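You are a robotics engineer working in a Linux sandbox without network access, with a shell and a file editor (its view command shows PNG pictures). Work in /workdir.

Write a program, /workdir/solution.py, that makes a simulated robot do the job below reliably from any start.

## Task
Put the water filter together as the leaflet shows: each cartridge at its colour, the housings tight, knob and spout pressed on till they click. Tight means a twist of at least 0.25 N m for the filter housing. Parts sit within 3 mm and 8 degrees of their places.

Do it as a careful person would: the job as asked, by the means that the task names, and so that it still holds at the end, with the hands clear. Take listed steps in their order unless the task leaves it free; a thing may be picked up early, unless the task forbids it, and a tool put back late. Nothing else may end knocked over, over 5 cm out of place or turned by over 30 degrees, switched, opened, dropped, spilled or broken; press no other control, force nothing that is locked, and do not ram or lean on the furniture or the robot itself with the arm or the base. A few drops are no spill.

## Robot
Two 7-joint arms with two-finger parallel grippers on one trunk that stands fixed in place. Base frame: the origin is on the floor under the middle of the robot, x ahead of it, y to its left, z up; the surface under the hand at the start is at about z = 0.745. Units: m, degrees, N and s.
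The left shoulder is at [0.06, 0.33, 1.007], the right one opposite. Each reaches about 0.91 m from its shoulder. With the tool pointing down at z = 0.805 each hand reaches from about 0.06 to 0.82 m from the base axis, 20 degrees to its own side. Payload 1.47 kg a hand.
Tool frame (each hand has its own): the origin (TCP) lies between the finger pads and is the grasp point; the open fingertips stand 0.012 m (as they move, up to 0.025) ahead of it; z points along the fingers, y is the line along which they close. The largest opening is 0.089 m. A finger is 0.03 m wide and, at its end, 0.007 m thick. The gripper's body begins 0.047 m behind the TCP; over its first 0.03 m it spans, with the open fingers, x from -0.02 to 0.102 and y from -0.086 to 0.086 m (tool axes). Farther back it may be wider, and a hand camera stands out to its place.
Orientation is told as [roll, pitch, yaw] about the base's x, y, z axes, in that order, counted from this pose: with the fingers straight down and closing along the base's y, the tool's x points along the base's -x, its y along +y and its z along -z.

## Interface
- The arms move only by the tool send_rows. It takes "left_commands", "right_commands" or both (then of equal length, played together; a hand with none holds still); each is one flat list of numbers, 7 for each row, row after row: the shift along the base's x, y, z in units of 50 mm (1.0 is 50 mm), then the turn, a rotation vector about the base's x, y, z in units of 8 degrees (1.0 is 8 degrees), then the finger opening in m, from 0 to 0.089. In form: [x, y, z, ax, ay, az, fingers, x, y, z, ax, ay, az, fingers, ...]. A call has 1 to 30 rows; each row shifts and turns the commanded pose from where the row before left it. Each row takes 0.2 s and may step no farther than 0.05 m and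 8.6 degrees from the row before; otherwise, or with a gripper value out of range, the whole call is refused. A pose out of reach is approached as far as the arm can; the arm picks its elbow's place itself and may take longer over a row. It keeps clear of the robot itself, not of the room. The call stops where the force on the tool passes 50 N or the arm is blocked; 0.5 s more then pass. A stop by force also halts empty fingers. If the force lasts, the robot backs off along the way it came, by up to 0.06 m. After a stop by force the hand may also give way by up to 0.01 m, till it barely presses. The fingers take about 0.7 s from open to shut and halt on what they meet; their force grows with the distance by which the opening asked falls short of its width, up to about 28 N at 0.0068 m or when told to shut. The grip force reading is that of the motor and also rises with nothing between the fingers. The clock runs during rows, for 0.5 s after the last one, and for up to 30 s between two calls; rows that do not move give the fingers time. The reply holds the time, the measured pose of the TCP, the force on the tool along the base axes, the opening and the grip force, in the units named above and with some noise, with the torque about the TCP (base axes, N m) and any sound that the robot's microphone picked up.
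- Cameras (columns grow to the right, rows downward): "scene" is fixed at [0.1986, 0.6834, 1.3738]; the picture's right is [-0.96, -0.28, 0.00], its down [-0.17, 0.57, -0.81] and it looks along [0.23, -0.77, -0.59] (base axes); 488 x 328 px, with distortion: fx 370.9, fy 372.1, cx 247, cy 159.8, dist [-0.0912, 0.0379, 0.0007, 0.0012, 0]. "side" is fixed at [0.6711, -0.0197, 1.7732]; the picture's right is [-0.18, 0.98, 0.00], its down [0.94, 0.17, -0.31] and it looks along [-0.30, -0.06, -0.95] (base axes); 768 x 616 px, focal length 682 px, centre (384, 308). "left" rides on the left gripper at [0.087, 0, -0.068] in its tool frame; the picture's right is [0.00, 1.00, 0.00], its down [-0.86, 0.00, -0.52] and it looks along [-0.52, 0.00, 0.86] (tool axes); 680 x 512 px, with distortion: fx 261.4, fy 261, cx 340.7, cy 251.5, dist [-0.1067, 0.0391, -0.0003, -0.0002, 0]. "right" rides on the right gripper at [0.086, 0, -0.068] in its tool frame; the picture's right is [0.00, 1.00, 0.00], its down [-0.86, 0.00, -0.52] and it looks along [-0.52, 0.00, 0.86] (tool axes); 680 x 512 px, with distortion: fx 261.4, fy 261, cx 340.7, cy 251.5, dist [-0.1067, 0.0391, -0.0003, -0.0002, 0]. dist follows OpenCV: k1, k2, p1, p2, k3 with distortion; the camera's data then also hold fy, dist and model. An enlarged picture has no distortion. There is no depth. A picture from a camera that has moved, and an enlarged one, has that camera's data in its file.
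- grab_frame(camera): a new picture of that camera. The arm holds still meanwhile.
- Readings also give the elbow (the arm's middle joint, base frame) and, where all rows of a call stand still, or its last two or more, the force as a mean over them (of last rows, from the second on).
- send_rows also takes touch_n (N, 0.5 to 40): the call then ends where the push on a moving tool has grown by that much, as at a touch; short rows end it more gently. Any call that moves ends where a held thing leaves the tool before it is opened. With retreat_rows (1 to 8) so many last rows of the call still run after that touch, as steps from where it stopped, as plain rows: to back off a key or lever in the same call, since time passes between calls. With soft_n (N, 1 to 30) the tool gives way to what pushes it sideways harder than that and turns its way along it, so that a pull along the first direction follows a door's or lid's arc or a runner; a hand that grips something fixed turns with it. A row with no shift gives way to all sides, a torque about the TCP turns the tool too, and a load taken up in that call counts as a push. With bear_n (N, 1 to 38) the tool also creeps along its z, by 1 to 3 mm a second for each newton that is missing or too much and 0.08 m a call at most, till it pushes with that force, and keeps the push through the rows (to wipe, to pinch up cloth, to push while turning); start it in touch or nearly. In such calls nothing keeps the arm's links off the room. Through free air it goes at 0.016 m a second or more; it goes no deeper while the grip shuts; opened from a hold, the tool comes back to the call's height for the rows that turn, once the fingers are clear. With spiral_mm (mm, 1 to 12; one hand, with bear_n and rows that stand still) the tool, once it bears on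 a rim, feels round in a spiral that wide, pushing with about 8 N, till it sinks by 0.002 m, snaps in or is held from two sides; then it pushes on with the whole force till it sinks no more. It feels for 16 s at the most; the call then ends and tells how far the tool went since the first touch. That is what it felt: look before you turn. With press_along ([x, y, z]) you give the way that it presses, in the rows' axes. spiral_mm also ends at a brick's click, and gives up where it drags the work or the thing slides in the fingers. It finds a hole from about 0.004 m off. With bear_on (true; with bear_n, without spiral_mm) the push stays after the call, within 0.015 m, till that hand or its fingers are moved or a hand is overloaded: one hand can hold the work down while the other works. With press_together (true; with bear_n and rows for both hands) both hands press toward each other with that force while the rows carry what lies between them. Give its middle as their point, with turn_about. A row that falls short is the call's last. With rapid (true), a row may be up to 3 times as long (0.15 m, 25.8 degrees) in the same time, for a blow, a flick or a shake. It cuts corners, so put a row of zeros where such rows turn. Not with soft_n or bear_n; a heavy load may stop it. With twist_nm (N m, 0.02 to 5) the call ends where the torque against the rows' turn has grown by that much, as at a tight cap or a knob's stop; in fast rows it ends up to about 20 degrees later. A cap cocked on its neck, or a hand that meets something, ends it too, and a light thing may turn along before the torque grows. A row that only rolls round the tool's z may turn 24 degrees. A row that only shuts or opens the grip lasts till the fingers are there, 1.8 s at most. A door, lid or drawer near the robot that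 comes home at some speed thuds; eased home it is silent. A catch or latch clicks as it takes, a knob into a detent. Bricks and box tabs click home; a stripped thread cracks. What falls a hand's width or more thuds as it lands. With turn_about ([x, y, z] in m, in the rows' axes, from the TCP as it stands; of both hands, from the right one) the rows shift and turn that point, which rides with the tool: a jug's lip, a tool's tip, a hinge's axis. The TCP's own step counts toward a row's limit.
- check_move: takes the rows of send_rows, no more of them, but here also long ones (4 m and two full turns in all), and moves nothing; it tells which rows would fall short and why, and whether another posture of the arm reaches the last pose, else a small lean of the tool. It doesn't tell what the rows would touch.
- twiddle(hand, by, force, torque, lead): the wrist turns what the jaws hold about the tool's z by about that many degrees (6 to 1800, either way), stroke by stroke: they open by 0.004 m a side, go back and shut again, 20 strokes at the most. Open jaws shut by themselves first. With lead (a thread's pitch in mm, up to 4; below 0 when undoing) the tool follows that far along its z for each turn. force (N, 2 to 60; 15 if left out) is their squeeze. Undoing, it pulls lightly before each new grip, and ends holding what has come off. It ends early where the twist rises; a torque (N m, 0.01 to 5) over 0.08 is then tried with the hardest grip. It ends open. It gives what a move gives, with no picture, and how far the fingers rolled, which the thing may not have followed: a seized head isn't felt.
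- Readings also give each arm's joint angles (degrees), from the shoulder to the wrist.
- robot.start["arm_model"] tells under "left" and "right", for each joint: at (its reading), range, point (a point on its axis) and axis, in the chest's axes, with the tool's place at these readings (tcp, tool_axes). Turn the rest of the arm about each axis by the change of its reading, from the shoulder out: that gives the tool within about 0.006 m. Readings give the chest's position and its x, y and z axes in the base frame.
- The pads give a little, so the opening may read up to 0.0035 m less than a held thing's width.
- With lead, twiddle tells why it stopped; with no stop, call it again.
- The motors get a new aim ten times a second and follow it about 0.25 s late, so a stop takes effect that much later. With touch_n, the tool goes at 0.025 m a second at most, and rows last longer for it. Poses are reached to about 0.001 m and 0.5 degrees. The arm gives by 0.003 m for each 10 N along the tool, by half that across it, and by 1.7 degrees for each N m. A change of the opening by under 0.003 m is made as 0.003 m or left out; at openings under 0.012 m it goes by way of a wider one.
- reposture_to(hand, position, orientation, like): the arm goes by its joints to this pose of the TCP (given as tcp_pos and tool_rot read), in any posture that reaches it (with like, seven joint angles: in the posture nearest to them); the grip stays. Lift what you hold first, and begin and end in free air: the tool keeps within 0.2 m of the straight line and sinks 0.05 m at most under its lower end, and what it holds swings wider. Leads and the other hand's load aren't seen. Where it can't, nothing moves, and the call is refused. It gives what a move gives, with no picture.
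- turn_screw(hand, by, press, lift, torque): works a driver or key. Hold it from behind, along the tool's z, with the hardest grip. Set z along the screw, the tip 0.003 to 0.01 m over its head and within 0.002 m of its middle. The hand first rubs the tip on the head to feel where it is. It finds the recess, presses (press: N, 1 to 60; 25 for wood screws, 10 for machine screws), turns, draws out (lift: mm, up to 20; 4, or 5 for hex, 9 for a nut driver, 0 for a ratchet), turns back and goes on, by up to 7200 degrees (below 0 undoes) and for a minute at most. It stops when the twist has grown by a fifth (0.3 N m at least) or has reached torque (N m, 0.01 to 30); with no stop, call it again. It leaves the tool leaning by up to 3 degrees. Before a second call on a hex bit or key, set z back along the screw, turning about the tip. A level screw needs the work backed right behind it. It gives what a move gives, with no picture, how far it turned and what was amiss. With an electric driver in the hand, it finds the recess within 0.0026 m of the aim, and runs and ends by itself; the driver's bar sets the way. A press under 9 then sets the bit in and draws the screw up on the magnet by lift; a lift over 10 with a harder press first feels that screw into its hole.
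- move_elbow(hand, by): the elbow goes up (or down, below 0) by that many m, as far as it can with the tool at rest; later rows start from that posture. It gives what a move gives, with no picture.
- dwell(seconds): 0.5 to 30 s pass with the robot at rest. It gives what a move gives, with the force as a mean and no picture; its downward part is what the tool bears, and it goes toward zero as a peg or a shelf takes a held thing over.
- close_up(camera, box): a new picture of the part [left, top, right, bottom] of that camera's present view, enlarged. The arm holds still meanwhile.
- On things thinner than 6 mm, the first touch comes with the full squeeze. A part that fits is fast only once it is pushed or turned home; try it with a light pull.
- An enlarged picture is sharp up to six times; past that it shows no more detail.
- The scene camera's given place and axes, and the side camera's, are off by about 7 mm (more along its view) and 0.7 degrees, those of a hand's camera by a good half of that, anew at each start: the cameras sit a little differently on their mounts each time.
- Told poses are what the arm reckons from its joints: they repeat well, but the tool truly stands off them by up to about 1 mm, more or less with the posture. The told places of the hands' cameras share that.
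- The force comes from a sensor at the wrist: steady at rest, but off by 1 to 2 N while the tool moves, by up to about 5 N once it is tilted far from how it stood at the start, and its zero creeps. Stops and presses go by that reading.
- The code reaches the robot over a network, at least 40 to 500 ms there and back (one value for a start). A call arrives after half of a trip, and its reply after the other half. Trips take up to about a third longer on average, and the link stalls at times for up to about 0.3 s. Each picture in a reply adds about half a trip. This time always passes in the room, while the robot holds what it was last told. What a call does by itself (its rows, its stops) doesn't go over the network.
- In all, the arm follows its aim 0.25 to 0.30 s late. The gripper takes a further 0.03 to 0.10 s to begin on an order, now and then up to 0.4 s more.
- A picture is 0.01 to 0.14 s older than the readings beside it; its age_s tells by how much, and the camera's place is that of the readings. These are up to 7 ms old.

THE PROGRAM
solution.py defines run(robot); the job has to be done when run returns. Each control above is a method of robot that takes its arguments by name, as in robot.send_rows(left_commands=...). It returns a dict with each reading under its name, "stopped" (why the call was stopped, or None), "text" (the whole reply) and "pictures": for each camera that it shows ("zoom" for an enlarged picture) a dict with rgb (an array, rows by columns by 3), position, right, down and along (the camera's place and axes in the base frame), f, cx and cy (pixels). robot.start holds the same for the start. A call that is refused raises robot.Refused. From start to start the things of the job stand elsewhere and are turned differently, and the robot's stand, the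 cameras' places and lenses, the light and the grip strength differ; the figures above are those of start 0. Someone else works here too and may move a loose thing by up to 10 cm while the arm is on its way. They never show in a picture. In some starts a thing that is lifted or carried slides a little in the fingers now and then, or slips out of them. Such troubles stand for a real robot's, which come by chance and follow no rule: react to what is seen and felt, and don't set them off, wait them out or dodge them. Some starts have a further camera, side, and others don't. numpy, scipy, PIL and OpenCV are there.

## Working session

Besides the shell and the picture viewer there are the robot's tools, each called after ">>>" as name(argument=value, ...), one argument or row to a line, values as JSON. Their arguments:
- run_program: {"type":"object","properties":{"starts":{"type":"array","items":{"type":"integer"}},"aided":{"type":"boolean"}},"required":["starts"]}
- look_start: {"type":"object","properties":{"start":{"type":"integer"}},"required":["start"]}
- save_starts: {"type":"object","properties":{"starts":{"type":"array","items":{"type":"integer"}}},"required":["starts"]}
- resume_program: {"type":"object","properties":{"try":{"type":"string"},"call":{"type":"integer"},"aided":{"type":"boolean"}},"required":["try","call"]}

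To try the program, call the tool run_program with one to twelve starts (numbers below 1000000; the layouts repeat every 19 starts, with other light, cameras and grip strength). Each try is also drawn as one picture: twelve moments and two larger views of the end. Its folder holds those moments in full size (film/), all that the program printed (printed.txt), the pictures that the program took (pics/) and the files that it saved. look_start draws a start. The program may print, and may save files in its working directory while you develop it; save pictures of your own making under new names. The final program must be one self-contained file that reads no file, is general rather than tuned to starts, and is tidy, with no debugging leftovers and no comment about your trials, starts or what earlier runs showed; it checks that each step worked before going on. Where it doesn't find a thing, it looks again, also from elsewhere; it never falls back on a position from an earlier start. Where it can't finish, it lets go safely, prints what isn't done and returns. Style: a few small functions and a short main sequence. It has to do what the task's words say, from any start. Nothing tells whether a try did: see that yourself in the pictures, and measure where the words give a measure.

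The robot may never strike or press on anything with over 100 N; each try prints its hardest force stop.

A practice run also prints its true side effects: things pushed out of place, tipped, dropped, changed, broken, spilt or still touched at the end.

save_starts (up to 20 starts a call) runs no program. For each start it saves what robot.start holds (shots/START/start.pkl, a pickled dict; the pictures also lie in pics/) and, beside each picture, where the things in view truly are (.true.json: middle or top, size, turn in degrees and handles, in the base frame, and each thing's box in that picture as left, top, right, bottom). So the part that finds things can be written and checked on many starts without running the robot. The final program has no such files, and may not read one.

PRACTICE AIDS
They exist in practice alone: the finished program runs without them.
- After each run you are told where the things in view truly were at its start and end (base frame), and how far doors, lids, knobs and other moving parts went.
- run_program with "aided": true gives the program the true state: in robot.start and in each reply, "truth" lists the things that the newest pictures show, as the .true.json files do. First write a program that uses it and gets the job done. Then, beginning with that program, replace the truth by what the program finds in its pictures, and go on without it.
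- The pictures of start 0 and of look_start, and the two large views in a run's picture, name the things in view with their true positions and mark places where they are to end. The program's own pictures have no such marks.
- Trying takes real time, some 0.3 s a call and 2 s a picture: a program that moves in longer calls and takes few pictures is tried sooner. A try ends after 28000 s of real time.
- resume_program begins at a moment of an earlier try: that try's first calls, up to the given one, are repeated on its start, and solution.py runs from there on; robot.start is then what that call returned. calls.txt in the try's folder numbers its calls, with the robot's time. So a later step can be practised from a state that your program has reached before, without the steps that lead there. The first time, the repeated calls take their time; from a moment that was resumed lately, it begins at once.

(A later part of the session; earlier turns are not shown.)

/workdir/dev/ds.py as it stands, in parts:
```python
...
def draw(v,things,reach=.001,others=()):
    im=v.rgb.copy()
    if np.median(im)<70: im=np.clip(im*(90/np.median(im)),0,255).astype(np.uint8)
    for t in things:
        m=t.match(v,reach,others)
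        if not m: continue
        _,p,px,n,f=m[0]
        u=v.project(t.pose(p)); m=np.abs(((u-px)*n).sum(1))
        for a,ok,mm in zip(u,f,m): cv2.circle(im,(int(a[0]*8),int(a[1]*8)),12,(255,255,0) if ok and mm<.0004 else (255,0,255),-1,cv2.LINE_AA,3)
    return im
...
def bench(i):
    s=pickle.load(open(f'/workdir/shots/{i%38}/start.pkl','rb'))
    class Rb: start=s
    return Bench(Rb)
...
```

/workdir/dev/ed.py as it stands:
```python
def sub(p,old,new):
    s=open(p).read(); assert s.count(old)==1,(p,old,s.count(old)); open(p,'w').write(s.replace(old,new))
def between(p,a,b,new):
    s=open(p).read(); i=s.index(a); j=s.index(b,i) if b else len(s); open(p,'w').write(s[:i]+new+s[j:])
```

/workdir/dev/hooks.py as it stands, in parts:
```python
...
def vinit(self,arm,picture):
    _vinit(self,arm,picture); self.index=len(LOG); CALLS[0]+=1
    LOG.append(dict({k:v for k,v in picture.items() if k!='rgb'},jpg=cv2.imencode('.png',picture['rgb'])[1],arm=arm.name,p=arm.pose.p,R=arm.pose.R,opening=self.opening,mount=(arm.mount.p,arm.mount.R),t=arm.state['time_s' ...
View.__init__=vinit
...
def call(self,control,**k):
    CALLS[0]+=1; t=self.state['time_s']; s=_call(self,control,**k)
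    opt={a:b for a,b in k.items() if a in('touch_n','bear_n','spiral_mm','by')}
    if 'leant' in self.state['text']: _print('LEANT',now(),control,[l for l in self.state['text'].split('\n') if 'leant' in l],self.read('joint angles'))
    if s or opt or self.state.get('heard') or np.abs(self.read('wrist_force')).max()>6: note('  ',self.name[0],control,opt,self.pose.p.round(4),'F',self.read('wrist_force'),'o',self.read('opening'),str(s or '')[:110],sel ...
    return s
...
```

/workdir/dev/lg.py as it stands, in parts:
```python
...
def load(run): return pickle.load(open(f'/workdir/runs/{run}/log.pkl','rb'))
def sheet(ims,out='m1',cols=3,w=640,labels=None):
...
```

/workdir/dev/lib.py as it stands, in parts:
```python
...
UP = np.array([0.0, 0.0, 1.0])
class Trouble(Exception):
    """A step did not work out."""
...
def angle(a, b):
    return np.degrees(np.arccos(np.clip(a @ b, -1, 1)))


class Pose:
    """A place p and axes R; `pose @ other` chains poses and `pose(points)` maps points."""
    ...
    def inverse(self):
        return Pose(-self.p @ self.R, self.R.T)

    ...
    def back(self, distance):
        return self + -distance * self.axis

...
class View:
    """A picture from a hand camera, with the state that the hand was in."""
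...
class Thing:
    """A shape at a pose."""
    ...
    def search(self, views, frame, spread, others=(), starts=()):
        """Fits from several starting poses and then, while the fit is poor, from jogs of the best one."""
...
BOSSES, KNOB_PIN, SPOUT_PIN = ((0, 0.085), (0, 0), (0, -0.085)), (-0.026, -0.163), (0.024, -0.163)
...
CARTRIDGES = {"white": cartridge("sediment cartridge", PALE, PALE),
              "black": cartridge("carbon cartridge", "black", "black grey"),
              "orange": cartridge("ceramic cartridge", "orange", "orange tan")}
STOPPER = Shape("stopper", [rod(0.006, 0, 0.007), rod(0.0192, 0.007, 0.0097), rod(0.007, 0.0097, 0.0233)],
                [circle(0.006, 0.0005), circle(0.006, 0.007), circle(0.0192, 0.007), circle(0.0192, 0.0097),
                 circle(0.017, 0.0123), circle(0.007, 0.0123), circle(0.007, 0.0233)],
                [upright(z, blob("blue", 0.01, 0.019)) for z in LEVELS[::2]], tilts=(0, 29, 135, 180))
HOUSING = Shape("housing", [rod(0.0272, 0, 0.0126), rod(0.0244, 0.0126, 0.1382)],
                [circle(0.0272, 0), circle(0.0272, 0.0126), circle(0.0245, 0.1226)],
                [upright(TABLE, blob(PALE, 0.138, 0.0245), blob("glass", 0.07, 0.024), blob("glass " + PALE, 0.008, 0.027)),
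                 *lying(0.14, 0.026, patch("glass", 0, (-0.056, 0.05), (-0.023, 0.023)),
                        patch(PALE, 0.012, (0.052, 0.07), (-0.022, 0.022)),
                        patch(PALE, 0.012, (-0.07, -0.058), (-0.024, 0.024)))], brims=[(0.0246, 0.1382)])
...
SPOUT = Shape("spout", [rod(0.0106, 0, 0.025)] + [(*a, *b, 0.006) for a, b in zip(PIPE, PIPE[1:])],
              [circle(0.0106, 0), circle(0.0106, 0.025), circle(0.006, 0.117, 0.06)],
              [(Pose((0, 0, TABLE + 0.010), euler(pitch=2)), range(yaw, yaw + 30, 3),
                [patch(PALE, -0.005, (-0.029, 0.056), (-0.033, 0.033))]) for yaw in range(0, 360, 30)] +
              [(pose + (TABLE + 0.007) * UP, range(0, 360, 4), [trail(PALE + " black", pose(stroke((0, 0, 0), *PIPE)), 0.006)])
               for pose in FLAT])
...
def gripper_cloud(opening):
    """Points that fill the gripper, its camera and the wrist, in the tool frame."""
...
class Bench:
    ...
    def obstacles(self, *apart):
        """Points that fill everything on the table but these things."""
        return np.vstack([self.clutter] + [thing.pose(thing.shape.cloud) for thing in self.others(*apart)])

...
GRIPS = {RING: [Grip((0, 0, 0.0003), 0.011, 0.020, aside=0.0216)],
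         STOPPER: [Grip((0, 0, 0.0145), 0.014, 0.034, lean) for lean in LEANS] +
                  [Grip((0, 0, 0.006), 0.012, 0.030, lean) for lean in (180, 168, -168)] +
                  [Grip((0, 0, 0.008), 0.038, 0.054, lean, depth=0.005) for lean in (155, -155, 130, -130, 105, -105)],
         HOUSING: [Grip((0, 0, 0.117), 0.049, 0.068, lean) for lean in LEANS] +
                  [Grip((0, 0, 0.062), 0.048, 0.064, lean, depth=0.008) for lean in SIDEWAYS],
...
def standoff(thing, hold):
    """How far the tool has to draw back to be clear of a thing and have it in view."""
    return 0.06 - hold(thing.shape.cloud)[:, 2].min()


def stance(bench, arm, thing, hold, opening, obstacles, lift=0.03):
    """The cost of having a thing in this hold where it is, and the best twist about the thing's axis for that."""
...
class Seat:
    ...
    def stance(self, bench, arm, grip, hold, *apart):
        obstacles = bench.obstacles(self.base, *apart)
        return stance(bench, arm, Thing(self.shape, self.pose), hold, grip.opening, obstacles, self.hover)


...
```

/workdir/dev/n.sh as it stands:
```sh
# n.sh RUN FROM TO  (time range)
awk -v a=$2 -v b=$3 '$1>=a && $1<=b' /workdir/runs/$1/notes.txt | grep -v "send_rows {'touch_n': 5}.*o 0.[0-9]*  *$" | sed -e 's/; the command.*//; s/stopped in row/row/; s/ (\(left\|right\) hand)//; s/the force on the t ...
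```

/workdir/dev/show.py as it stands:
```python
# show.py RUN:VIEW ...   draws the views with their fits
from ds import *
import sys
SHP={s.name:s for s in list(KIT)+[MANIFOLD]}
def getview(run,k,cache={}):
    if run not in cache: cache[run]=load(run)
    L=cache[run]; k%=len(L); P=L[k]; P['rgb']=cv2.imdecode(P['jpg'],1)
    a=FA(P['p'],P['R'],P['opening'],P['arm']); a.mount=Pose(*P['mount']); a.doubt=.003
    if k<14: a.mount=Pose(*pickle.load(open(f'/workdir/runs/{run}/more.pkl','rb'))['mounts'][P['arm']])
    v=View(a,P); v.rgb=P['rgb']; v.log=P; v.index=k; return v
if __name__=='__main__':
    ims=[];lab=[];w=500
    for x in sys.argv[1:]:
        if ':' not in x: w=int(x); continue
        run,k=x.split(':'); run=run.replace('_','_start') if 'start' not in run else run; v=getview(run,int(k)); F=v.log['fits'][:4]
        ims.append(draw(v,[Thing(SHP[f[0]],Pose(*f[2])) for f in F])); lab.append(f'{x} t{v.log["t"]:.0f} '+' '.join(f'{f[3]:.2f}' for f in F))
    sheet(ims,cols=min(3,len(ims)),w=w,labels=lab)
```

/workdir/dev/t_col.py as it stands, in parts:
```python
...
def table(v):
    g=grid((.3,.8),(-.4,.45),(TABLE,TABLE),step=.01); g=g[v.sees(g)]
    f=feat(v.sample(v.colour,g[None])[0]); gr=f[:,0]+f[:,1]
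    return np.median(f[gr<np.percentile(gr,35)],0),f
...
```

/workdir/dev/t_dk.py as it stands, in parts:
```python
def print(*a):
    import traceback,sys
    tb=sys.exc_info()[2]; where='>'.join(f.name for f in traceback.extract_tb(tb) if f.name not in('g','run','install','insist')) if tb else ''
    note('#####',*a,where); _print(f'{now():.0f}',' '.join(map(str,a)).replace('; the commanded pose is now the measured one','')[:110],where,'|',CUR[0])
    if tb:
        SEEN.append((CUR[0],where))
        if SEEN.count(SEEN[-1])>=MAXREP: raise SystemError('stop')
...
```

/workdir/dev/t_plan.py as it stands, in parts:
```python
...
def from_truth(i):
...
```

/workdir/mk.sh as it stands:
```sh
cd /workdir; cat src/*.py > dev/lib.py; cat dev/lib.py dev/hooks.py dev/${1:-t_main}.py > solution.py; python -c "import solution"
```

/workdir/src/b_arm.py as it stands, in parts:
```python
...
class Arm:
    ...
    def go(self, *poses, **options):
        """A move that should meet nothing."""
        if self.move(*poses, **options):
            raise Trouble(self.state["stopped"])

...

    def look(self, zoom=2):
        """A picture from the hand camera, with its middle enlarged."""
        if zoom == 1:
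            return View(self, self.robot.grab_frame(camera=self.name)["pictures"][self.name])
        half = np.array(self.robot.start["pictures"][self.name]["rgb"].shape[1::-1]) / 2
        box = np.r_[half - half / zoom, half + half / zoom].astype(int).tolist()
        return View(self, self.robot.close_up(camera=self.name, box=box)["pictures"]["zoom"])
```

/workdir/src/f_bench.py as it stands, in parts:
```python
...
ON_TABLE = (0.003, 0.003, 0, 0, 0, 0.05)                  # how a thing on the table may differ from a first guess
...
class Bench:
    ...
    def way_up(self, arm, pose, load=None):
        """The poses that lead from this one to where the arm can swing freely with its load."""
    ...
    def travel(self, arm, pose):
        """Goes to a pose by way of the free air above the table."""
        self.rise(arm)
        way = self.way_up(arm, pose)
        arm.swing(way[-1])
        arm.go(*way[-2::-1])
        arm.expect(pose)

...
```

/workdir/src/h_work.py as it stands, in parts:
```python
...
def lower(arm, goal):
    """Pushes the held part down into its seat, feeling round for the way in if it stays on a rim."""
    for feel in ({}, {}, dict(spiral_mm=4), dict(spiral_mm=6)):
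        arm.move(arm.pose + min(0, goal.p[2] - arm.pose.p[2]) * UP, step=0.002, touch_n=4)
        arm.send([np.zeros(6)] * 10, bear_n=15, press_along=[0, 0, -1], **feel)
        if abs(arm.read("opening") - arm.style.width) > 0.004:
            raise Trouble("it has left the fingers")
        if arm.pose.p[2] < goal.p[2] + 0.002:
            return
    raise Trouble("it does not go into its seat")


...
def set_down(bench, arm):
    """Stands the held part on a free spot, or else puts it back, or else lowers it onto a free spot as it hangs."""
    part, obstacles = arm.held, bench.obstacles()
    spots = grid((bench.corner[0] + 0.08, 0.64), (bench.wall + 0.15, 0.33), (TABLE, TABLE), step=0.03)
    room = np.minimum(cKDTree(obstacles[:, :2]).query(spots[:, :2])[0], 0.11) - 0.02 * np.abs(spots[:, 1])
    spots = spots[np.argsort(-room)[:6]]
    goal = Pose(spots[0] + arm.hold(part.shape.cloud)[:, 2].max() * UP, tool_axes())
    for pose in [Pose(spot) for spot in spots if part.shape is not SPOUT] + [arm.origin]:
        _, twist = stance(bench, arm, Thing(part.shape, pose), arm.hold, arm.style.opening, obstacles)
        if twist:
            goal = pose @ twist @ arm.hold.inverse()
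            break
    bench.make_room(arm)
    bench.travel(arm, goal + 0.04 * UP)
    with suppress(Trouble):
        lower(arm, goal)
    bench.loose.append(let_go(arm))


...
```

>>> run_program(
  starts=[39,47],
)

```text
start 39: the program ran to its end; ended at 528 s after 329 calls; force stops 0; side effects: none; picture: runs/037_start39/film.png
truly, at the start (base frame, m): seal ring middle [0.435, 0.148, 0.758], turned -1.0 degrees; sediment cartridge middle [0.666, 0.189, 0.792], turned -19.0 degrees; cartridge stopper middle [0.522, 0.366, 0.757], turned 63.0 degrees; seal ring middle [0.433, 0.061, 0.758], turned -1.0 degrees; carbon cartridge middle [0.559, 0.269, 0.792], turned 19.0 degrees; cartridge stopper middle [0.738, 0.265, 0.757], turned -8.0 degrees; seal ring middle [0.431, -0.026, 0.758], turned -1.0 degrees; ceramic cartridge middle [0.466, 0.243, 0.792], turned -128.0 degrees; cartridge stopper middle [0.683, 0.08, 0.757], turned 53.0 degrees; filter housing middle [0.752, -0.243, 0.771], turned -129.0 degrees; filter housing middle [0.656, -0.266, 0.771], turned 76.0 degrees; filter housing middle [0.493, -0.254, 0.771], turned -6.0 degrees; swan spout middle [0.677, -0.065, 0.835], turned -78.0 degrees; tap knob middle [0.456, -0.13, 0.755], turned -68.0 degrees; seal rest middle [0.433, 0.061, 0.75], turned -91.0 degrees; spout stand middle [0.674, -0.05, 0.759], turned -78.0 degrees
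truly, at the end (base frame, m): seal ring middle [0.575, 0.0, 0.777], turned -57.0 degrees; sediment cartridge middle [0.575, 0.17, 0.834], turned -30.0 degrees; cartridge stopper middle [0.575, 0.17, 0.888], turned 42.0 degrees; seal ring middle [0.575, 0.086, 0.777], turned 45.0 degrees; carbon cartridge middle [0.575, 0.085, 0.834], turned 10.0 degrees; cartridge stopper middle [0.738, 0.265, 0.757], turned -8.0 degrees; seal ring middle [0.575, 0.17, 0.777], turned 23.0 degrees; ceramic cartridge middle [0.575, 0.0, 0.834], turned -148.0 degrees; cartridge stopper middle [0.575, 0.085, 0.887], turned 43.0 degrees; filter housing middle [0.752, -0.243, 0.771], turned -129.0 degrees; filter housing middle [0.656, -0.266, 0.771], turned 76.0 degrees; filter housing middle [0.493, -0.254, 0.771], turned -6.0 degrees; swan spout middle [0.677, -0.065, 0.835], turned -78.0 degrees; tap knob middle [0.456, -0.13, 0.755], turned -68.0 degrees; wooden dowel middle [0.715, 0.523, 0.821], turned 0.0 degrees; leaflet middle [0.919, 0.06, 0.878], turned -90.0 degrees
173.5 left [ 0.4469 -0.013   0.8177] [('first', 6), ('rep', 6), ('rep', 6), ('rep', 7), ('right', 58), ('again', 8), ('top', 9), ('back', 7), ('aside', 7), ('back', 7), ('park', 10), ('top', 21), ('back', 6)]
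489.1 left [0.6844 0.0787 0.8266] [('first', 2), ('rep', 2), ('rep', 3), ('rep', 3), ('right', 59), ('again', 2), ('top', 5), ('back', 3), ('aside', 11), ('back', 2), ('park', 22), ('top', 79), ('back', 2)]
505.1 left [0.5763 0.0843 0.942 ] [('first', 5), ('rep', 4), ('rep', 5), ('rep', 4), ('right', 60), ('again', 66)]

start 47: the program ran to its end; ended at 523 s after 312 calls; force stops 0; side effects: none; picture: runs/037_start47/film.png
truly, at the start (base frame, m): seal ring middle [0.394, 0.177, 0.758], turned 5.0 degrees; sediment cartridge middle [0.678, 0.288, 0.792], turned 4.0 degrees; cartridge stopper middle [0.611, 0.151, 0.757], turned -123.0 degrees; seal ring middle [0.401, 0.09, 0.758], turned 5.0 degrees; carbon cartridge middle [0.522, 0.299, 0.792], turned -158.0 degrees; cartridge stopper middle [0.587, 0.361, 0.757], turned -38.0 degrees; seal ring middle [0.409, 0.004, 0.758], turned 5.0 degrees; ceramic cartridge middle [0.598, 0.276, 0.792], turned -106.0 degrees; cartridge stopper middle [0.686, 0.182, 0.757], turned -43.0 degrees; filter housing middle [0.689, -0.229, 0.771], turned 75.0 degrees; filter housing middle [0.599, -0.325, 0.771], turned 127.0 degrees; filter housing middle [0.5, -0.208, 0.771], turned 93.0 degrees; swan spout middle [0.654, -0.12, 0.835], turned -99.0 degrees; tap knob middle [0.417, -0.129, 0.755], turned 125.0 degrees; brown studded roller middle [0.415, 0.585, 0.76], turned -90.0 degrees; red studded roller middle [0.42, 0.66, 0.76], turned -90.0 degrees
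truly, at the end (base frame, m): 
419.0 left [0.587  0.3595 0.8268] [('first', 5), ('rep', 5), ('rep', 5), ('rep', 4), ('right', 70), ('again', 5), ('top', 7), ('back', 6), ('aside', 12), ('back', 5), ('park', 13), ('top', 78), ('back', 5)]
431 Trouble with the stopper: stopped in row 13 (left hand): the held thing left the tool take>pick_up>rise>go | stop-sed
```

```bash
cd /workdir && sh dev/n.sh 036_start39 138 335 200 | grep -v examine | cut -c1-200 | head -30; cd dev; python - <<'E'
from show import *
for run in('037_start39','037_start47'):
    L=load(run); print(run,[(k,int(np.median(cv2.imdecode(P['jpg'],1))),len(P['fits'])) for k,P in enumerate(L) if np.median(cv2.imdecode(P['jpg'],1))<25])
E
```

```text
150 c77 l move_elbow {'by': -0.015} [ 0.4469 -0.0127 0.8182] F [ 0.1 0.1 -0.5] o 0.02 
151 c79 l move_elbow {'by': -0.025} [ 0.4469 -0.0127 0.8186] F [ 0.2 -0.2 -0.4] o 0.02 
152 c81 l move_elbow {'by': -0.03} [ 0.4471 -0.0125 0.8189] F [ 0. 0. -0.6] o 0.02 
162 c94 fit find_again v28 ring 0.70 d [-0.1 0.5 0. ] r [0. 0. 0.] at [ 0.4304 -0.0267 0.756 ] tilt 0
171 c102 ##### Trouble with the ring: the fingers did not close on it take>pick_up>seize
174 c103 ===== ring+0.09
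285 c163 stock v29 [('sto', 0.684, 0.079, 0.757, 0), ('sto', 0.739, 0.266, 0.757, 0), ('sto', 0.523, 0.364, 0.757, 0), ('hou', 0.753, -0.244, 0.771, 89), ('hou', 0.656, -0.265, 0.771, 89), ('hou', 0.4
285 c163 choose ring [0.428 0.056 0.758] left tilt 1 roll -25 cpu 0.5
310 c174 l move_elbow {'by': -0.015} [0.4467 0.0682 0.8182] F [ 0.1 0.3 -0.5] o 0.02 
312 c176 l move_elbow {'by': -0.025} [0.4468 0.0682 0.8177] F [ 0. 0.5 -0.4] o 0.02 
313 c178 l move_elbow {'by': -0.03} [0.4475 0.0687 0.8188] F [ 0. 0.1 -0.3] o 0.02 
322 c191 fit find_again v55 ring 0.64 d [0.6 2.1 0. ] r [ 0. -0. 0.8] at [0.4285 0.0583 0.7563] tilt 1
331 c198 seize 0.0084 [-0.0012 0.0229 0.0278]
332 c199 l {} [0.4467 0.07 0.8195] F [ 0.1 0.1 -0.3] o 0.0 row 2: the held thing left the tool
332 c199 ##### Trouble with the ring: row 2: the held thing left the tool
037_start39 [(16, 6, 0), (17, 6, 0), (18, 6, 0), (19, 7, 0), (20, 8, 0), (21, 9, 0), (22, 7, 0), (23, 7, 0), (24, 7, 0), (25, 10, 0), (26, 21, 0), (27, 6, 1), (50, 2, 0), (51, 2, 0), (52, 3, 0), (53, 3, 0), (54, 2, 0), (55, 5, 0), (56, 3, 0), (57, 11, 0), (58, 2, 0), (59, 22, 0), (61, 2, 1), (62, 5, 0), (63, 4, 0), (64, 5, 0), (65, 4, 0)]
037_start47 [(37, 5, 0), (38, 5, 0), (39, 5, 0), (40, 4, 0), (41, 5, 0), (42, 7, 0), (43, 6, 0), (44, 12, 0), (45, 5, 0), (46, 13, 0), (48, 5, 1)]
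```

```bash
cd /workdir/dev; cat > t_dk2.py <<'E'
from show import *
ims=[]
for run,k in(('037_start39',16),('037_start39',50),('037_start39',62)):
    L=load(run); F=[cv2.imdecode(L[k+i]['jpg'],1).astype(np.float32) for i in range(4)]
    print(np.std(F[0]-F[1])/1.414,np.median(F[0]))
    for a,s in((F[0],.9),(np.mean(F,0),1.5)):
        g=cv2.GaussianBlur(np.log(a+1+.15*np.median(a)),(0,0),s); ims.append((g-g.min())/(np.percentile(g,98)-g.min()))
sheet([ims[i] for i in (0,2,4,1,3,5)],w=600)
E
python t_dk2.py
```

```text
1.490611 6.0
1.3359869 2.0
1.9438837 5.0
```

View /workdir/view/m1.png

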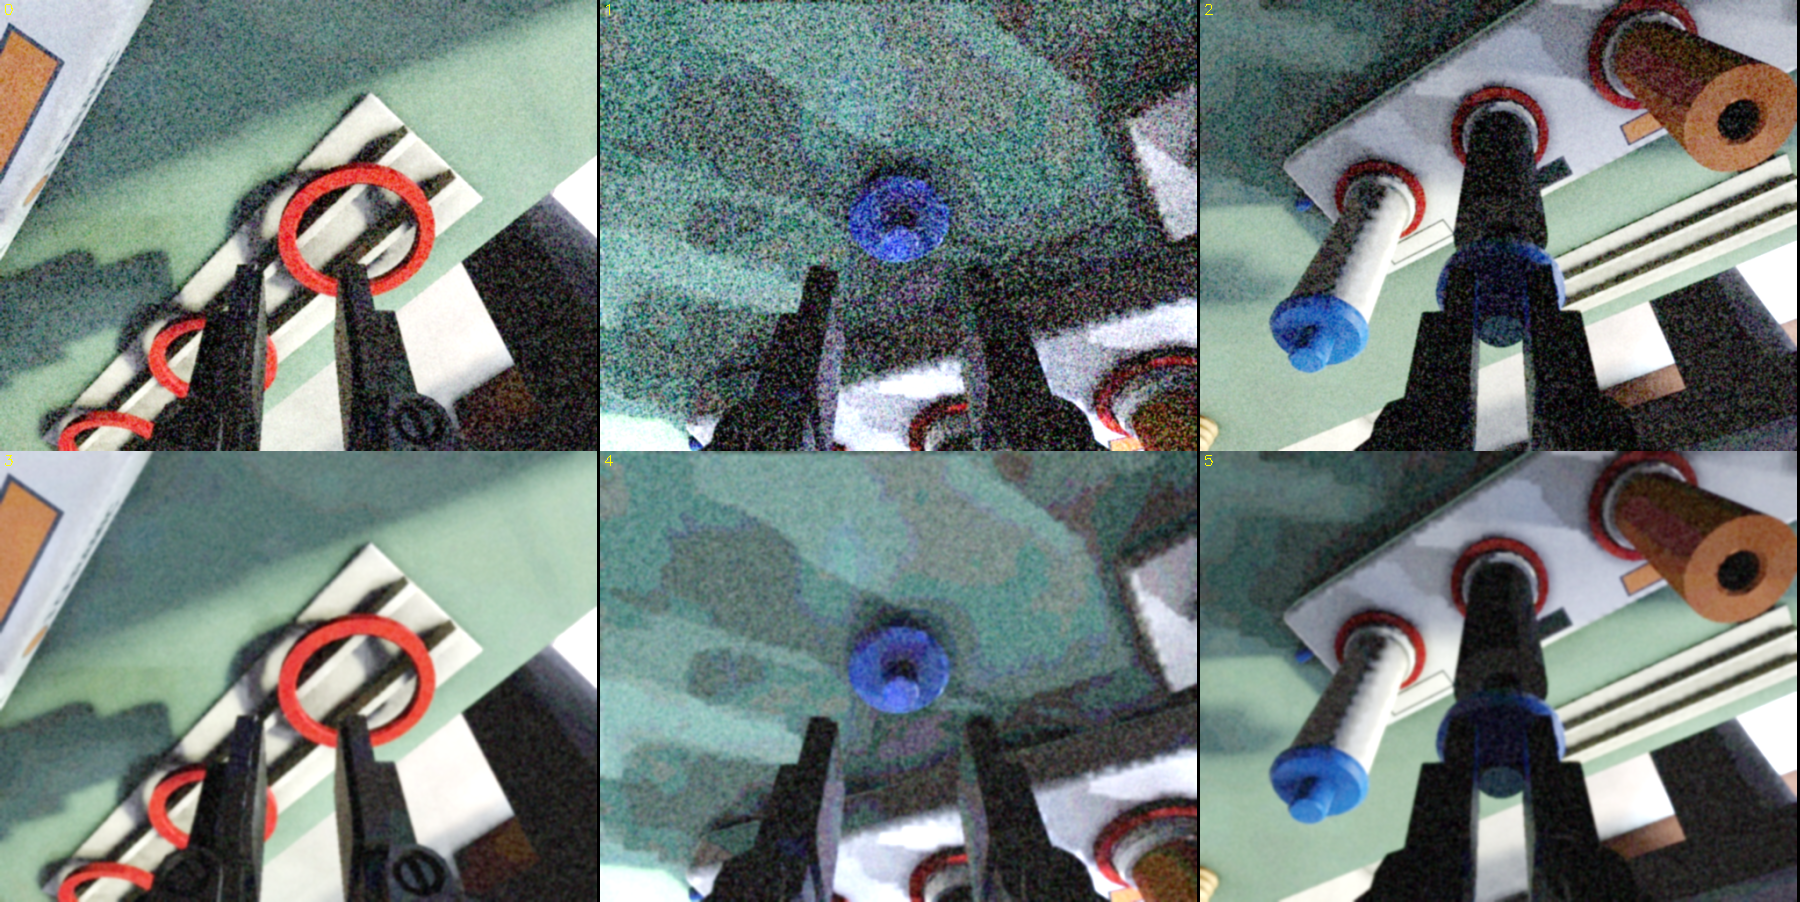

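```bash
cd /workdir && awk '($1>=160 && $1<=174)||($1>=320&&$1<=333)' runs/036_start39/notes.txt | cut -c1-200; echo; grep -h -B2 "seize 0.0[01][019]" runs/03[27]*/notes.txt runs/029*/notes.txt | cut -c1-130 | sed 's/stopped in row//' | head -40; grep -h "seize 0.0[01][0189]" runs/0[23]*/notes.txt | awk '{print $4}' | sort | uniq -c | tr '\n' ' '
```

```text
162 c94   fit find_again v28 ring 0.70 d [-0.1  0.5  0. ] r [0. 0. 0.] at [ 0.4304 -0.0267  0.756 ] tilt 0
168 c99    l send_rows {'touch_n': 5} [ 0.4476 -0.0125  0.7863] F [-0.1  0.1 -0.2] o 0.02  
169 c100    l send_rows {'touch_n': 5} [ 0.4463 -0.0129  0.7817] F [ 0.1  0.1 -0.4] o 0.02  
171 c102 ##### Trouble with the ring: the fingers did not close on it take>pick_up>seize
174 c103 ===== ring+0.09
322 c191   fit find_again v55 ring 0.64 d [0.6 2.1 0. ] r [ 0.  -0.   0.8] at [0.4285 0.0583 0.7563] tilt 1
329 c196    l send_rows {'touch_n': 5} [0.447  0.0705 0.7862] F [ 0.1  0.2 -0.1] o 0.02  
330 c197    l send_rows {'touch_n': 5} [0.447  0.0702 0.7813] F [ 0.1  0.2 -0.4] o 0.02  
331 c198 seize 0.0084 [-0.0012  0.0229  0.0278]
332 c199    l send_rows {} [0.4467 0.07   0.8195] F [ 0.1  0.1 -0.3] o 0.0 stopped in row 2 (left hand): the held thing left the tool; the commanded pose is now the measured one 
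332 c199 ##### Trouble with the ring: stopped in row 2 (left hand): the held thing left the tool; the commanded pose is now the measured one take>pick_up>rise>go

153 c77    l send_rows {'touch_n': 5} [0.4244 0.15   0.7867] F [ 0.3 -0.2  0.2] o 0.0201  
155 c78    l send_rows {'touch_n': 5} [0.4249 0.1492 0.7814] F [ 0.1 -0.4 -0.3] o 0.0201  
156 c79 seize 0.0111 [-0.0005  0.022   0.0255]
--
200 c108    r send_rows {'touch_n': 5} [0.3858 0.058  0.7852] F [-0.2  0.3  0.4] o 0.0201  
202 c109    r send_rows {'touch_n': 5} [0.3866 0.058  0.782 ] F [-0.3 -0.2  0.1] o 0.0201  
203 c110 seize 0.0111 [0.0001 0.0218 0.026 ]
--
237 c132    r send_rows {'touch_n': 5} [ 0.3782 -0.0266  0.7864] F [0.  0.  0.1] o 0.0204  
239 c133    r send_rows {'touch_n': 5} [ 0.3787 -0.0249  0.7813] F [ 0.1 -0.2  0.9] o 0.0204  
240 c134 seize 0.0111 [-0.0005  0.0222  0.0251]
--
147 c77    l send_rows {'touch_n': 5} [0.4464 0.2025 0.7859] F [-0.6 -0.2  0.1] o 0.0202  
149 c78    l send_rows {'touch_n': 5} [0.4464 0.2024 0.7816] F [-0.5  0.1  0. ] o 0.0202  
150 c79 seize 0.0112 [-0.0003  0.0217  0.0255]
--
183 c101    l send_rows {'touch_n': 5} [0.4679 0.1159 0.7858] F [-0.5 -0.1  0.1] o 0.0205  
184 c102    l send_rows {'touch_n': 5} [0.4675 0.1155 0.7812] F [-0.7 -0.2  0.4] o 0.0205  
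185 c103 seize 0.0112 [-0.0006  0.0215  0.0253]
--
228 c132    r send_rows {'touch_n': 5} [0.4602 0.0276 0.7858] F [ 0.6  0.5 -0.3] o 0.0194  
229 c133    r send_rows {'touch_n': 5} [0.4611 0.028  0.7817] F [0.7 0.  0. ] o 0.0194  
230 c134 seize 0.0112 [-0.0006  0.0211  0.0252]
--
147 c76    l send_rows {'touch_n': 5} [0.4009 0.1964 0.7866] F [0.  0.  0.3] o 0.02  
148 c77    l send_rows {'touch_n': 5} [0.4017 0.1973 0.7818] F [0.  0.  0.1] o 0.02  4 (left hand): the force on the
150 c78 seize 0.0112 [-0.0002  0.0221  0.0258]
--
186 c100    l send_rows {'touch_n': 5} [0.4117 0.1085 0.7861] F [-0.1 -0.4  0.1] o 0.0204  
188 c101    l send_rows {'touch_n': 5} [0.4124 0.1082 0.7815] F [-0.3 -0.2  0.3] o 0.0204  
189 c102 seize 0.0112 [-0.0002  0.022   0.0256]
--
227 c127    l send_rows {'touch_n': 5} [0.422  0.0194 0.7861] F [-0.2  0.  -0.4] o 0.0204  
228 c128    l send_rows {'touch_n': 5} [0.4226 0.0182 0.7818] F [-0.1 -0.1 -0.2] o 0.0204  
230 c129 seize 0.0112 [-0.0006  0.0211  0.0259]
--
179 c101    l send_rows {'touch_n': 5} [ 0.4485 -0.0113  0.7855] F [ 0.2  0.  -0.3] o 0.02  
181 c102    l send_rows {'touch_n': 5} [ 0.4488 -0.0114  0.7817] F [ 0.1 -0.1 -0.4] o 0.02  
182 c103 seize 0.0112 [-0.0005  0.0218  0.0257]
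--
      1 0.0084       7 0.0111      61 0.0112       3 0.0113       1 0.0115       3 0.0116 
```

```bash
cd /workdir && sh dev/n.sh 032_start2 560 925 175 | grep -v "spout\|stock" | cut -c1-175; sh dev/n.sh 032_start2 1700 1790 175; cd dev; python - <<'E'
from show import *
L=load('032_start2'); ks=[k for k,P in enumerate(L) if 1732<P['t']<1790]; print(ks)
sheet([cv2.imdecode(L[k]['jpg'],1) for k in (ks[0],ks[1],ks[4],ks[5])],cols=2,w=680)
E
```

```text
567 c338 fit find_again v57 stopper 0.84 d [ 0.1 -0.3 0. ] r [-0. 0. 0.1] at [0.7478 0.1429 0.7446] tilt 1
576 c345 seize 0.014 [-0.0075 -0.0001 0.0413]
585 c349 l {} [0.746 0.1428 0.9085] F [-0.7 -0.1 -0.7] o 0.0436 thud
585 c349 ##### Trouble with the stopper: DROPPED take
588 c351 ===== stop-car
656 c389 fit examine v66 stopper 0.80 d [0.1 0.2 2.7] r [0. 0. 3.3] at [0.4423 0.3438 0.7472] tilt 0
672 c397 fit examine v68 stopper 0.79 d [0.4 4.7 3.9] r [ 27.7 11.8 -64.3] at [0.7635 0.1311 0.7489] tilt 29
672 c397 choose stopper [0.442 0.344 0.756] left tilt 0 roll 5 cpu 1.2
683 c401 fit find_again v70 stopper 0.85 d [ 0. -0.5 0. ] r [-0. 0. 0.] at [0.4423 0.3433 0.7445] tilt 0
692 c408 seize 0.014 [-0.0008 0.0004 0.0389]
700 c412 fit line_up v71 stopper 0.93 d [ 0.5 -0.1 0.4] r [-0.2 -0.5 -0. ] at [0.5768 0.0835 0.9029] tilt 1
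700 c412 fit line_up v71 carbon ca 0.92 d [-0.3 0.4 0. ] r [0. 0. 0.] at [0.5756 0.0855 0.787 ] tilt 0
705 c417 fit line_up v72 stopper 0.93 d [-0.2 0.1 -0. ] r [0.2 0.4 0. ] at [0.5753 0.0853 0.9027] tilt 1
705 c417 fit line_up v72 carbon ca 0.91 d [-0.3 0.3 0. ] r [0. 0. 0.] at [0.5756 0.0853 0.787 ] tilt 0
713 c422 l {'touch_n': 4} [0.5765 0.0851 0.9162] F [-0.6 0.2 0.1] o 0.014 row 15: TOUCH
716 c423 l {'bear_n': 15} [0.5779 0.084 0.9131] F [-4.6 2.3 13.9] o 0.014 
716 c423 lower [ 1.9 -1.4 -0.4]
718 c426 fit check_seated v73 stopper 0.75 d [-0.4 -0.1 0. ] r [0. 0. 0.] at [0.5755 0.085 0.875 ] tilt 0
718 c426 put 
718 c426 ===== stop-cer
718 c426 choose stopper [0.763 0.126 0.758] left tilt 27 roll -20 cpu 1.1
727 c430 l {} [0.7434 0.1016 0.8324] F [0. 0.1 8.1] o 0.0335 
727 c430 ##### Trouble with the stopper: the left arm does not get to [0.74 0.1 0.82] take>take>pick_up>approach>travel>expect
730 c431 ===== stop-cer
798 c470 fit examine v82 stopper 0.77 d [-0.7 -1.4 1.3] r [-0.5 -2.5 4.9] at [0.7628 0.1297 0.7493] tilt 28
798 c470 choose stopper [0.762 0.124 0.758] left tilt 10 roll -63 cpu 1.1
810 c473 l {} [0.7573 0.1052 0.8449] F [-1.7 0.1 14.9] o 0.0335 
810 c473 ##### Trouble with the stopper: the left arm does not get to [0.75 0.11 0.83] take>take>pick_up>approach>travel>expect
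813 c474 ===== stop-cer
880 c512 fit examine v92 stopper 0.79 d [ 0.2 -1. 0.5] r [ 4.5 26. -48.8] at [0.763 0.1287 0.7484] tilt 29
880 c512 choose stopper [0.762 0.123 0.758] left tilt 11 roll 122 cpu 1.0
889 c516 fit find_again v94 stopper 0.80 d [0. 0.1 0. ] r [-0. -0. 0.1] at [0.763 0.1288 0.748 ] tilt 29
898 c523 seize 0.014 [ 0.0153 -0.0002 0.0411]
910 c531 l {} [0.7591 0.1107 0.9167] F [-0.8 0. -1. ] o 0.0436 thud
910 c531 ##### Trouble with the stopper: DROPPED take
914 c533 ===== stop-cer
1714 c838 fit find_again v127 knob 0.81 d [-0.2 -0.3 0. ] r [ 0. 0. -0.] at [ 0.4936 -0.112 0.745 ] tilt 0
1723 c845 seize 0.0259 [0.0053 0.0003 0.0318]
1732 c849 r {} [ 0.4947 -0.112 0.9171] F [ 1. -0.8 0.1] o 0.054 thud, thud
1732 c849 ##### Trouble with the knob: DROPPED take
1736 c851 ===== knob-0.16
1784 c881 fit examine v134 spout 0.74 d [-0.3 -0.1 0.4] r [0.1 0.1 0. ] at [0.7423 0.0376 0.7568] tilt 2
1784 c881 stock v128 [('spo', 0.745, 0.036, 0.833, 2)]
1784 c881 ##### Trouble with the knob: it is not in sight take>take
1784 c881 ===== knob-0.16
[128, 129, 130, 131, 132, 133, 134, 135]
```

View /workdir/view/m1.png

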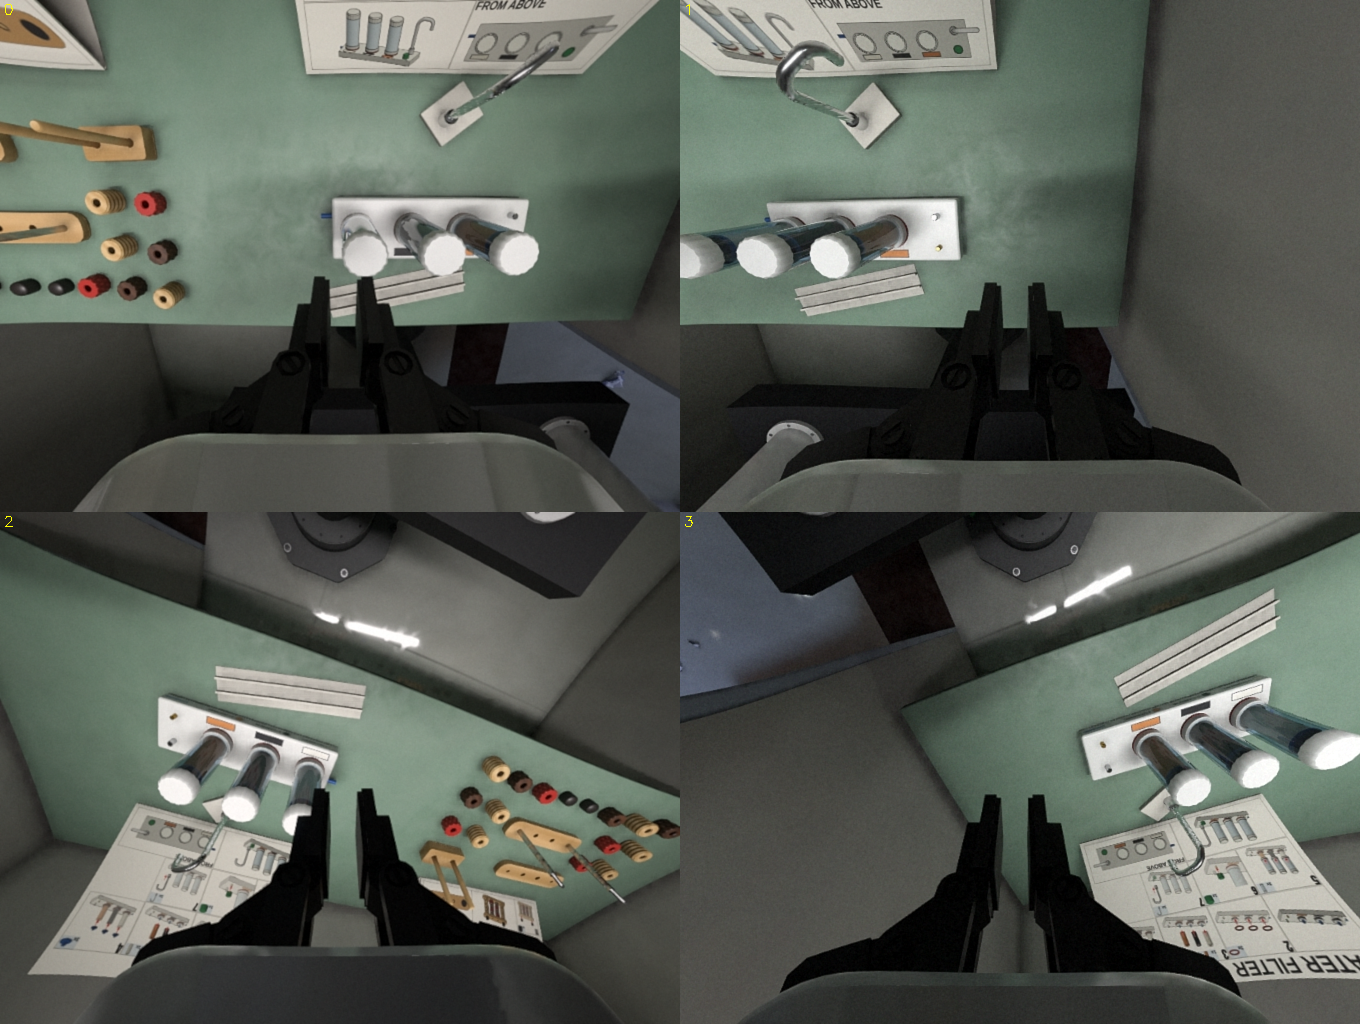

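```bash
cd /workdir && awk '$1>=588 && $1<=900' runs/032_start2/notes.txt | grep "stock\|spout" | cut -c1-420; cd dev; cat t_plan.py
```

```text
640 c381   fit examine v64 spout 0.75 d [-0.4  0.5  0.3] r [0.2 0.1 1.7] at [0.7348 0.0528 0.7567] tilt 2
672 c397 stock v58 [('hou', 0.543, -0.248, 0.771, 89), ('hou', 0.687, -0.197, 0.771, 89), ('hou', 0.687, -0.363, 0.771, 89), ('kno', 0.494, -0.112, 0.754, 0), ('spo', 0.737, 0.05, 0.833, 2), ('sto', 0.442, 0.344, 0.756, 0), ('sto', 0.763, 0.126, 0.758, 28)]
781 c462   fit examine v80 spout 0.75 d [ 0.1 -0.4  0.6] r [-0.4 -0.5 -2.2] at [0.7349 0.0524 0.757 ] tilt 2
798 c470 stock v74 [('hou', 0.543, -0.248, 0.771, 89), ('hou', 0.687, -0.197, 0.771, 89), ('hou', 0.685, -0.356, 0.771, 89), ('kno', 0.494, -0.112, 0.754, 0), ('spo', 0.736, 0.05, 0.833, 1), ('sto', 0.762, 0.124, 0.758, 28)]
863 c504   fit examine v90 spout 0.77 d [-0.1  0.1  0.7] r [0.4 0.2 3.4] at [0.7347 0.0525 0.757 ] tilt 2
880 c512 stock v84 [('hou', 0.687, -0.197, 0.771, 89), ('hou', 0.543, -0.248, 0.771, 89), ('hou', 0.688, -0.363, 0.771, 89), ('kno', 0.494, -0.112, 0.754, 0), ('spo', 0.736, 0.05, 0.833, 2), ('sto', 0.762, 0.123, 0.758, 28)]
from ds import *
import sys,time,t_det
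from t_det import SH
def from_truth(i):
    b=bench(i); T=truth(i); U={}
    for t in T: U[(t['name'],round(t['centre'][0]/.03+.37),round(t['centre'][1]/.03+.37))]=t
    T=list(U.values()); m=json.load(open('man.json'))[str(i)]
    b.manifold=Thing(MANIFOLD,Pose((*m,.775))); b.wall=min(b.manifold.pose.p[1]-.52,-.415)
    cl=[b.manifold.pose(grid((-0.05,0.05),(-0.195,0.125),(-0.028,0),step=0.005))]
    for t in T:
        c=np.array(t['centre'])
        if t['name'] in SH:
            sh=SH[t['name']][0]
            if sh is SPOUT: R=euler(t['yaw'],2); p=np.r_[c[:2]-.0285*R[:2,0],.755]
            elif t['tilt']>45: R=euler(t['yaw'],90); p=c-.07*R[:,2]
            else: R=np.eye(3); p=np.r_[c[:2],t['foot_top_z'][0]]
            th=Thing(sh,Pose(p,R))
            if not any(o.shape is sh and np.linalg.norm(o.middle-th.middle)<.02 for o in b.loose): b.loose.append(th)
    b.clutter=np.vstack(cl); return b
def seats(b):
    m=b.manifold; C=[Seat(sh,m,(*p,.012),.018) for p,sh in zip(BOSSES,CARTRIDGES.values())]
    return [*(Seat(RING,m,(*p,.0232),.008,drop=.0232) for p in BOSSES),*C,*(Seat(STOPPER,s.part,(0,0,.088),.007) for s in C),
        *(Seat(HOUSING,m,(*p,.0128),.113) for p in BOSSES),Seat(KNOB,m,(*KNOB_PIN,0),.012),Seat(SPOUT,m,(*SPOUT_PIN,0),.016,yaw=-90)]
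def plan(b,C,s):
    t,a,g,G=choose(b,C,GRIPS[s.shape],b.arms,s); c=stance(b,a,t,g.hold,g.opening,b.obstacles(t))[0]
    o=f' {t.shape.name[:3]}{a.name[0].upper()}{angle((t.pose@G).axis,-UP):.0f}:{c:.0f}'; b.loose.remove(t)
    if not g.from_top:
        a.held,a.hold,a.style=t,G.inverse(),g; k=b.arms[a is b.arms[0]]; t.pose=meeting(b,a,k); offer=t.pose@G; a.held=None
        j=a.posture(offer); o+=f'>g{GRIPS[s.shape].index(g)}'+('' if j is not None else 'NOPOSE')
        try: _,a,g,G=choose(b,[t],[x for x in GRIPS[s.shape] if x.from_top],[k],s,[offer(gripper_cloud(w)) for w in(g.width,g.opening)])
        except Trouble: return o+'TAKEFAIL'
        j2=a.posture((t.pose@G).back(.18)); o+=f't{GRIPS[s.shape].index(g)}'+('' if j2 is not None else 'NOPOSE')
        if VERB: print(o,np.degrees(j).round() if j is not None else j,np.degrees(j2).round() if j2 is not None else j2)
    return o+f'/{s.stance(b,a,g,g.hold)[0]:.0f}'
VERB=False
if __name__=='__main__':
  for i in map(int,sys.argv[1:]):
    b=from_truth(i); o=f'{i}:'; t0=time.time()
    for s in seats(b):
        C=[t for t in b.loose if t.shape is s.shape]
        if not C: o+=' '+s.shape.name[:3]+'?'; b.fitted.append(s.part); continue
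        try: o+=plan(b,C,s)
        except Trouble as e: o+=f' {s.shape.name[:3]}FAIL'
        s.part.pose=s.pose+-s.drop*UP; b.fitted.append(s.part)
        if s.shape in PUSHES or s.shape is HOUSING:
            try: choose(b,[s.part],PUSHES.get(s.shape,GRIPS[HOUSING][:1]),b.arms)
            except Trouble: o+=' PUSHFAIL'
    print(o,f'{time.time()-t0:.0f}s',flush=True)
```

```bash
cd /workdir/dev && cat > t_gap.py <<'E'
from show import *
from t_plan import from_truth
L=load('032_start2'); b=from_truth(2); b.loose=[t for t in b.loose if t.shape is HOUSING]
sp=Thing(SPOUT,Pose(*L[64]['fits'][0][2])); st=Thing(STOPPER,Pose(*L[68]['fits'][0][2])); b.loose+=[sp,st]
m=b.manifold
for p in BOSSES: b.fitted.append(Thing(CARTRIDGES['white'],m.pose@Pose((*p,.012))))
a=b.arms[0]
for g in GRIPS[STOPPER]:
    c,tw=stance(b,a,st,g.hold,g.opening,b.obstacles(st))
    if tw:
        pose=st.pose@tw@g.hold.inverse(); s=pose.back(standoff(st,g.hold)); T=cKDTree(sp.pose(SPOUT.cloud)); H=gripper_cloud(g.opening)
        print(GRIPS[STOPPER].index(g),round(c,1),s.p.round(3),int(angle(pose.axis,-UP)),[round(T.query((s+z*UP)(H))[0].min()*1000) for z in(0,.012,.025,.05,.075,.1)],H[T.query(s(H))[0].argmin()].round(3),round(T.query(pose(H))[0].min()*1000))
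E
python t_gap.py
```

```text
4 8.1 [0.739 0.1   0.824] 31 [1, 1, 2, 11, 13, 21] [ 0.096  0.013 -0.075] 1
```

```bash
cd /workdir/dev && python - <<'E'
from ed import *
between('../src/b_arm.py','    def look(self, zoom=2):',None,'''    def picture(self, zoom):
        if zoom == 1:
            return self.robot.grab_frame(camera=self.name)["pictures"][self.name]
        half = np.array(self.robot.start["pictures"][self.name]["rgb"].shape[1::-1]) / 2
        box = np.r_[half - half / zoom, half + half / zoom].astype(int).tolist()
        return self.robot.close_up(camera=self.name, box=box)["pictures"]["zoom"]

    def look(self, zoom=2):
        """A view from the hand camera, with its middle enlarged; in poor light, the mean of several pictures."""
        first = self.picture(zoom)
        more = [self.picture(zoom)["rgb"] for _ in range(7 * (np.median(first["rgb"]) < 20))]
        return View(self, dict(first, rgb=np.mean([first["rgb"], *more], 0)))


''')
sub('../src/f_bench.py','''        """Goes to a pose by way of the free air above the table."""''','''        """Goes to a pose by way of the free air above the table, feeling for anything in the way down."""''')
sub('../src/f_bench.py','''        arm.go(*way[-2::-1])
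''','''        arm.go(*way[-2::-1], touch_n=10)
''')
sub('../src/h_work.py','''            return
    raise Trouble("it does not go into its seat")''','''            return
    if arm.pose.p[2] > goal.p[2] + 0.0055:      # a part that is nearly in would drag its seat up with it
        raise Trouble("it does not go into its seat")''')
sub('../src/h_work.py','''    bench.travel(arm, goal + 0.04 * UP)
    with suppress(Trouble):
        lower(arm, goal)''','''    bench.travel(arm, bench.way_up(arm, goal)[-1])
    with suppress(Trouble):      # it is let go wherever it touches down
        bench.travel(arm, goal + 0.04 * UP)
        lower(arm, goal)''')
sub('hooks.py',"jpg=cv2.imencode('.png',picture['rgb'])[1]","jpg=cv2.imencode('.png',np.uint16(picture['rgb']*256) if np.median(picture['rgb'])<20 else np.uint8(picture['rgb']))[1]")
sub('hooks.py',"if s or opt or","if s or (opt and opt!={'touch_n':10}) or")
sub('show.py',"P['rgb']=cv2.imdecode(P['jpg'],1)","im=cv2.imdecode(P['jpg'],-1); P['rgb']=im if im.dtype==np.uint8 else im/256")
sub('ds.py',"im=v.rgb.copy()\n    if np.median(im)<70","im=v.rgb.copy()\n    if np.median(im)<70")
E
tail -c 300 ../src/b_arm.py; cd ..; sh mk.sh; cd dev; cat > t_dk3.py <<'E'
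from show import *
for run,k,kf in(('037_start39',16,27),('037_start39',50,61),('037_start47',37,48)):
    L=load(run); F=[cv2.imdecode(L[k+i]['jpg'],1).astype(np.float32) for i in range(4)]; f=L[kf]['fits'][0]
    for n in(1,2,4):
        v=getview(run,k); P=dict(v.log,rgb=np.mean(F[:n],0)); v=View(v.arm,P); o=[]
        for d in((0,0,0),(.05,0,0),(0,.05,0),(0,-.06,0),(.04,.04,0)):
            t=Thing(SHP[f[0]],Pose(*f[2])+np.array(d)); p=t.pose.p.copy(); s=t.search([v],Pose(t.middle),ON_TABLE); o.append(round(float(s),2))
        print(run,f[0],n,o)
E
python t_dk3.py
```

```text
the hand camera, with its middle enlarged; in poor light, the mean of several pictures."""
        first = self.picture(zoom)
        more = [self.picture(zoom)["rgb"] for _ in range(7 * (np.median(first["rgb"]) < 20))]
        return View(self, dict(first, rgb=np.mean([first["rgb"], *more], 0)))


037_start39 ring 1 [0.78, 0.61, 0.59, 0.6, 0.63]
037_start39 ring 2 [0.78, 0.52, 0.43, 0.42, 0.48]
037_start39 ring 4 [0.77, 0.32, 0.4, 0.29, 0.33]
037_start39 stopper 1 [0.67, 0.72, 0.74, 0.69, 0.7]
037_start39 stopper 2 [0.7, 0.7, 0.69, 0.67, 0.67]
037_start39 stopper 4 [0.69, 0.5, 0.49, 0.56, 0.55]
037_start47 stopper 1 [0.8, 0.65, 0.53, 0.53, 0.61]
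037_start47 stopper 2 [0.75, 0.58, 0.35, 0.38, 0.51]
037_start47 stopper 4 [0.78, 0.35, 0.24, 0.24, 0.35]
```

```bash
cd /workdir/dev && python - <<'E'
from ed import *
sub('../src/b_arm.py','''range(7 * (np.median(first["rgb"]) < 20))]''','''range(int(40 / max(3, np.median(first["rgb"]))) - 1)]''')
E
cd ..; sh mk.sh t_force
```

```text
(no output)
```

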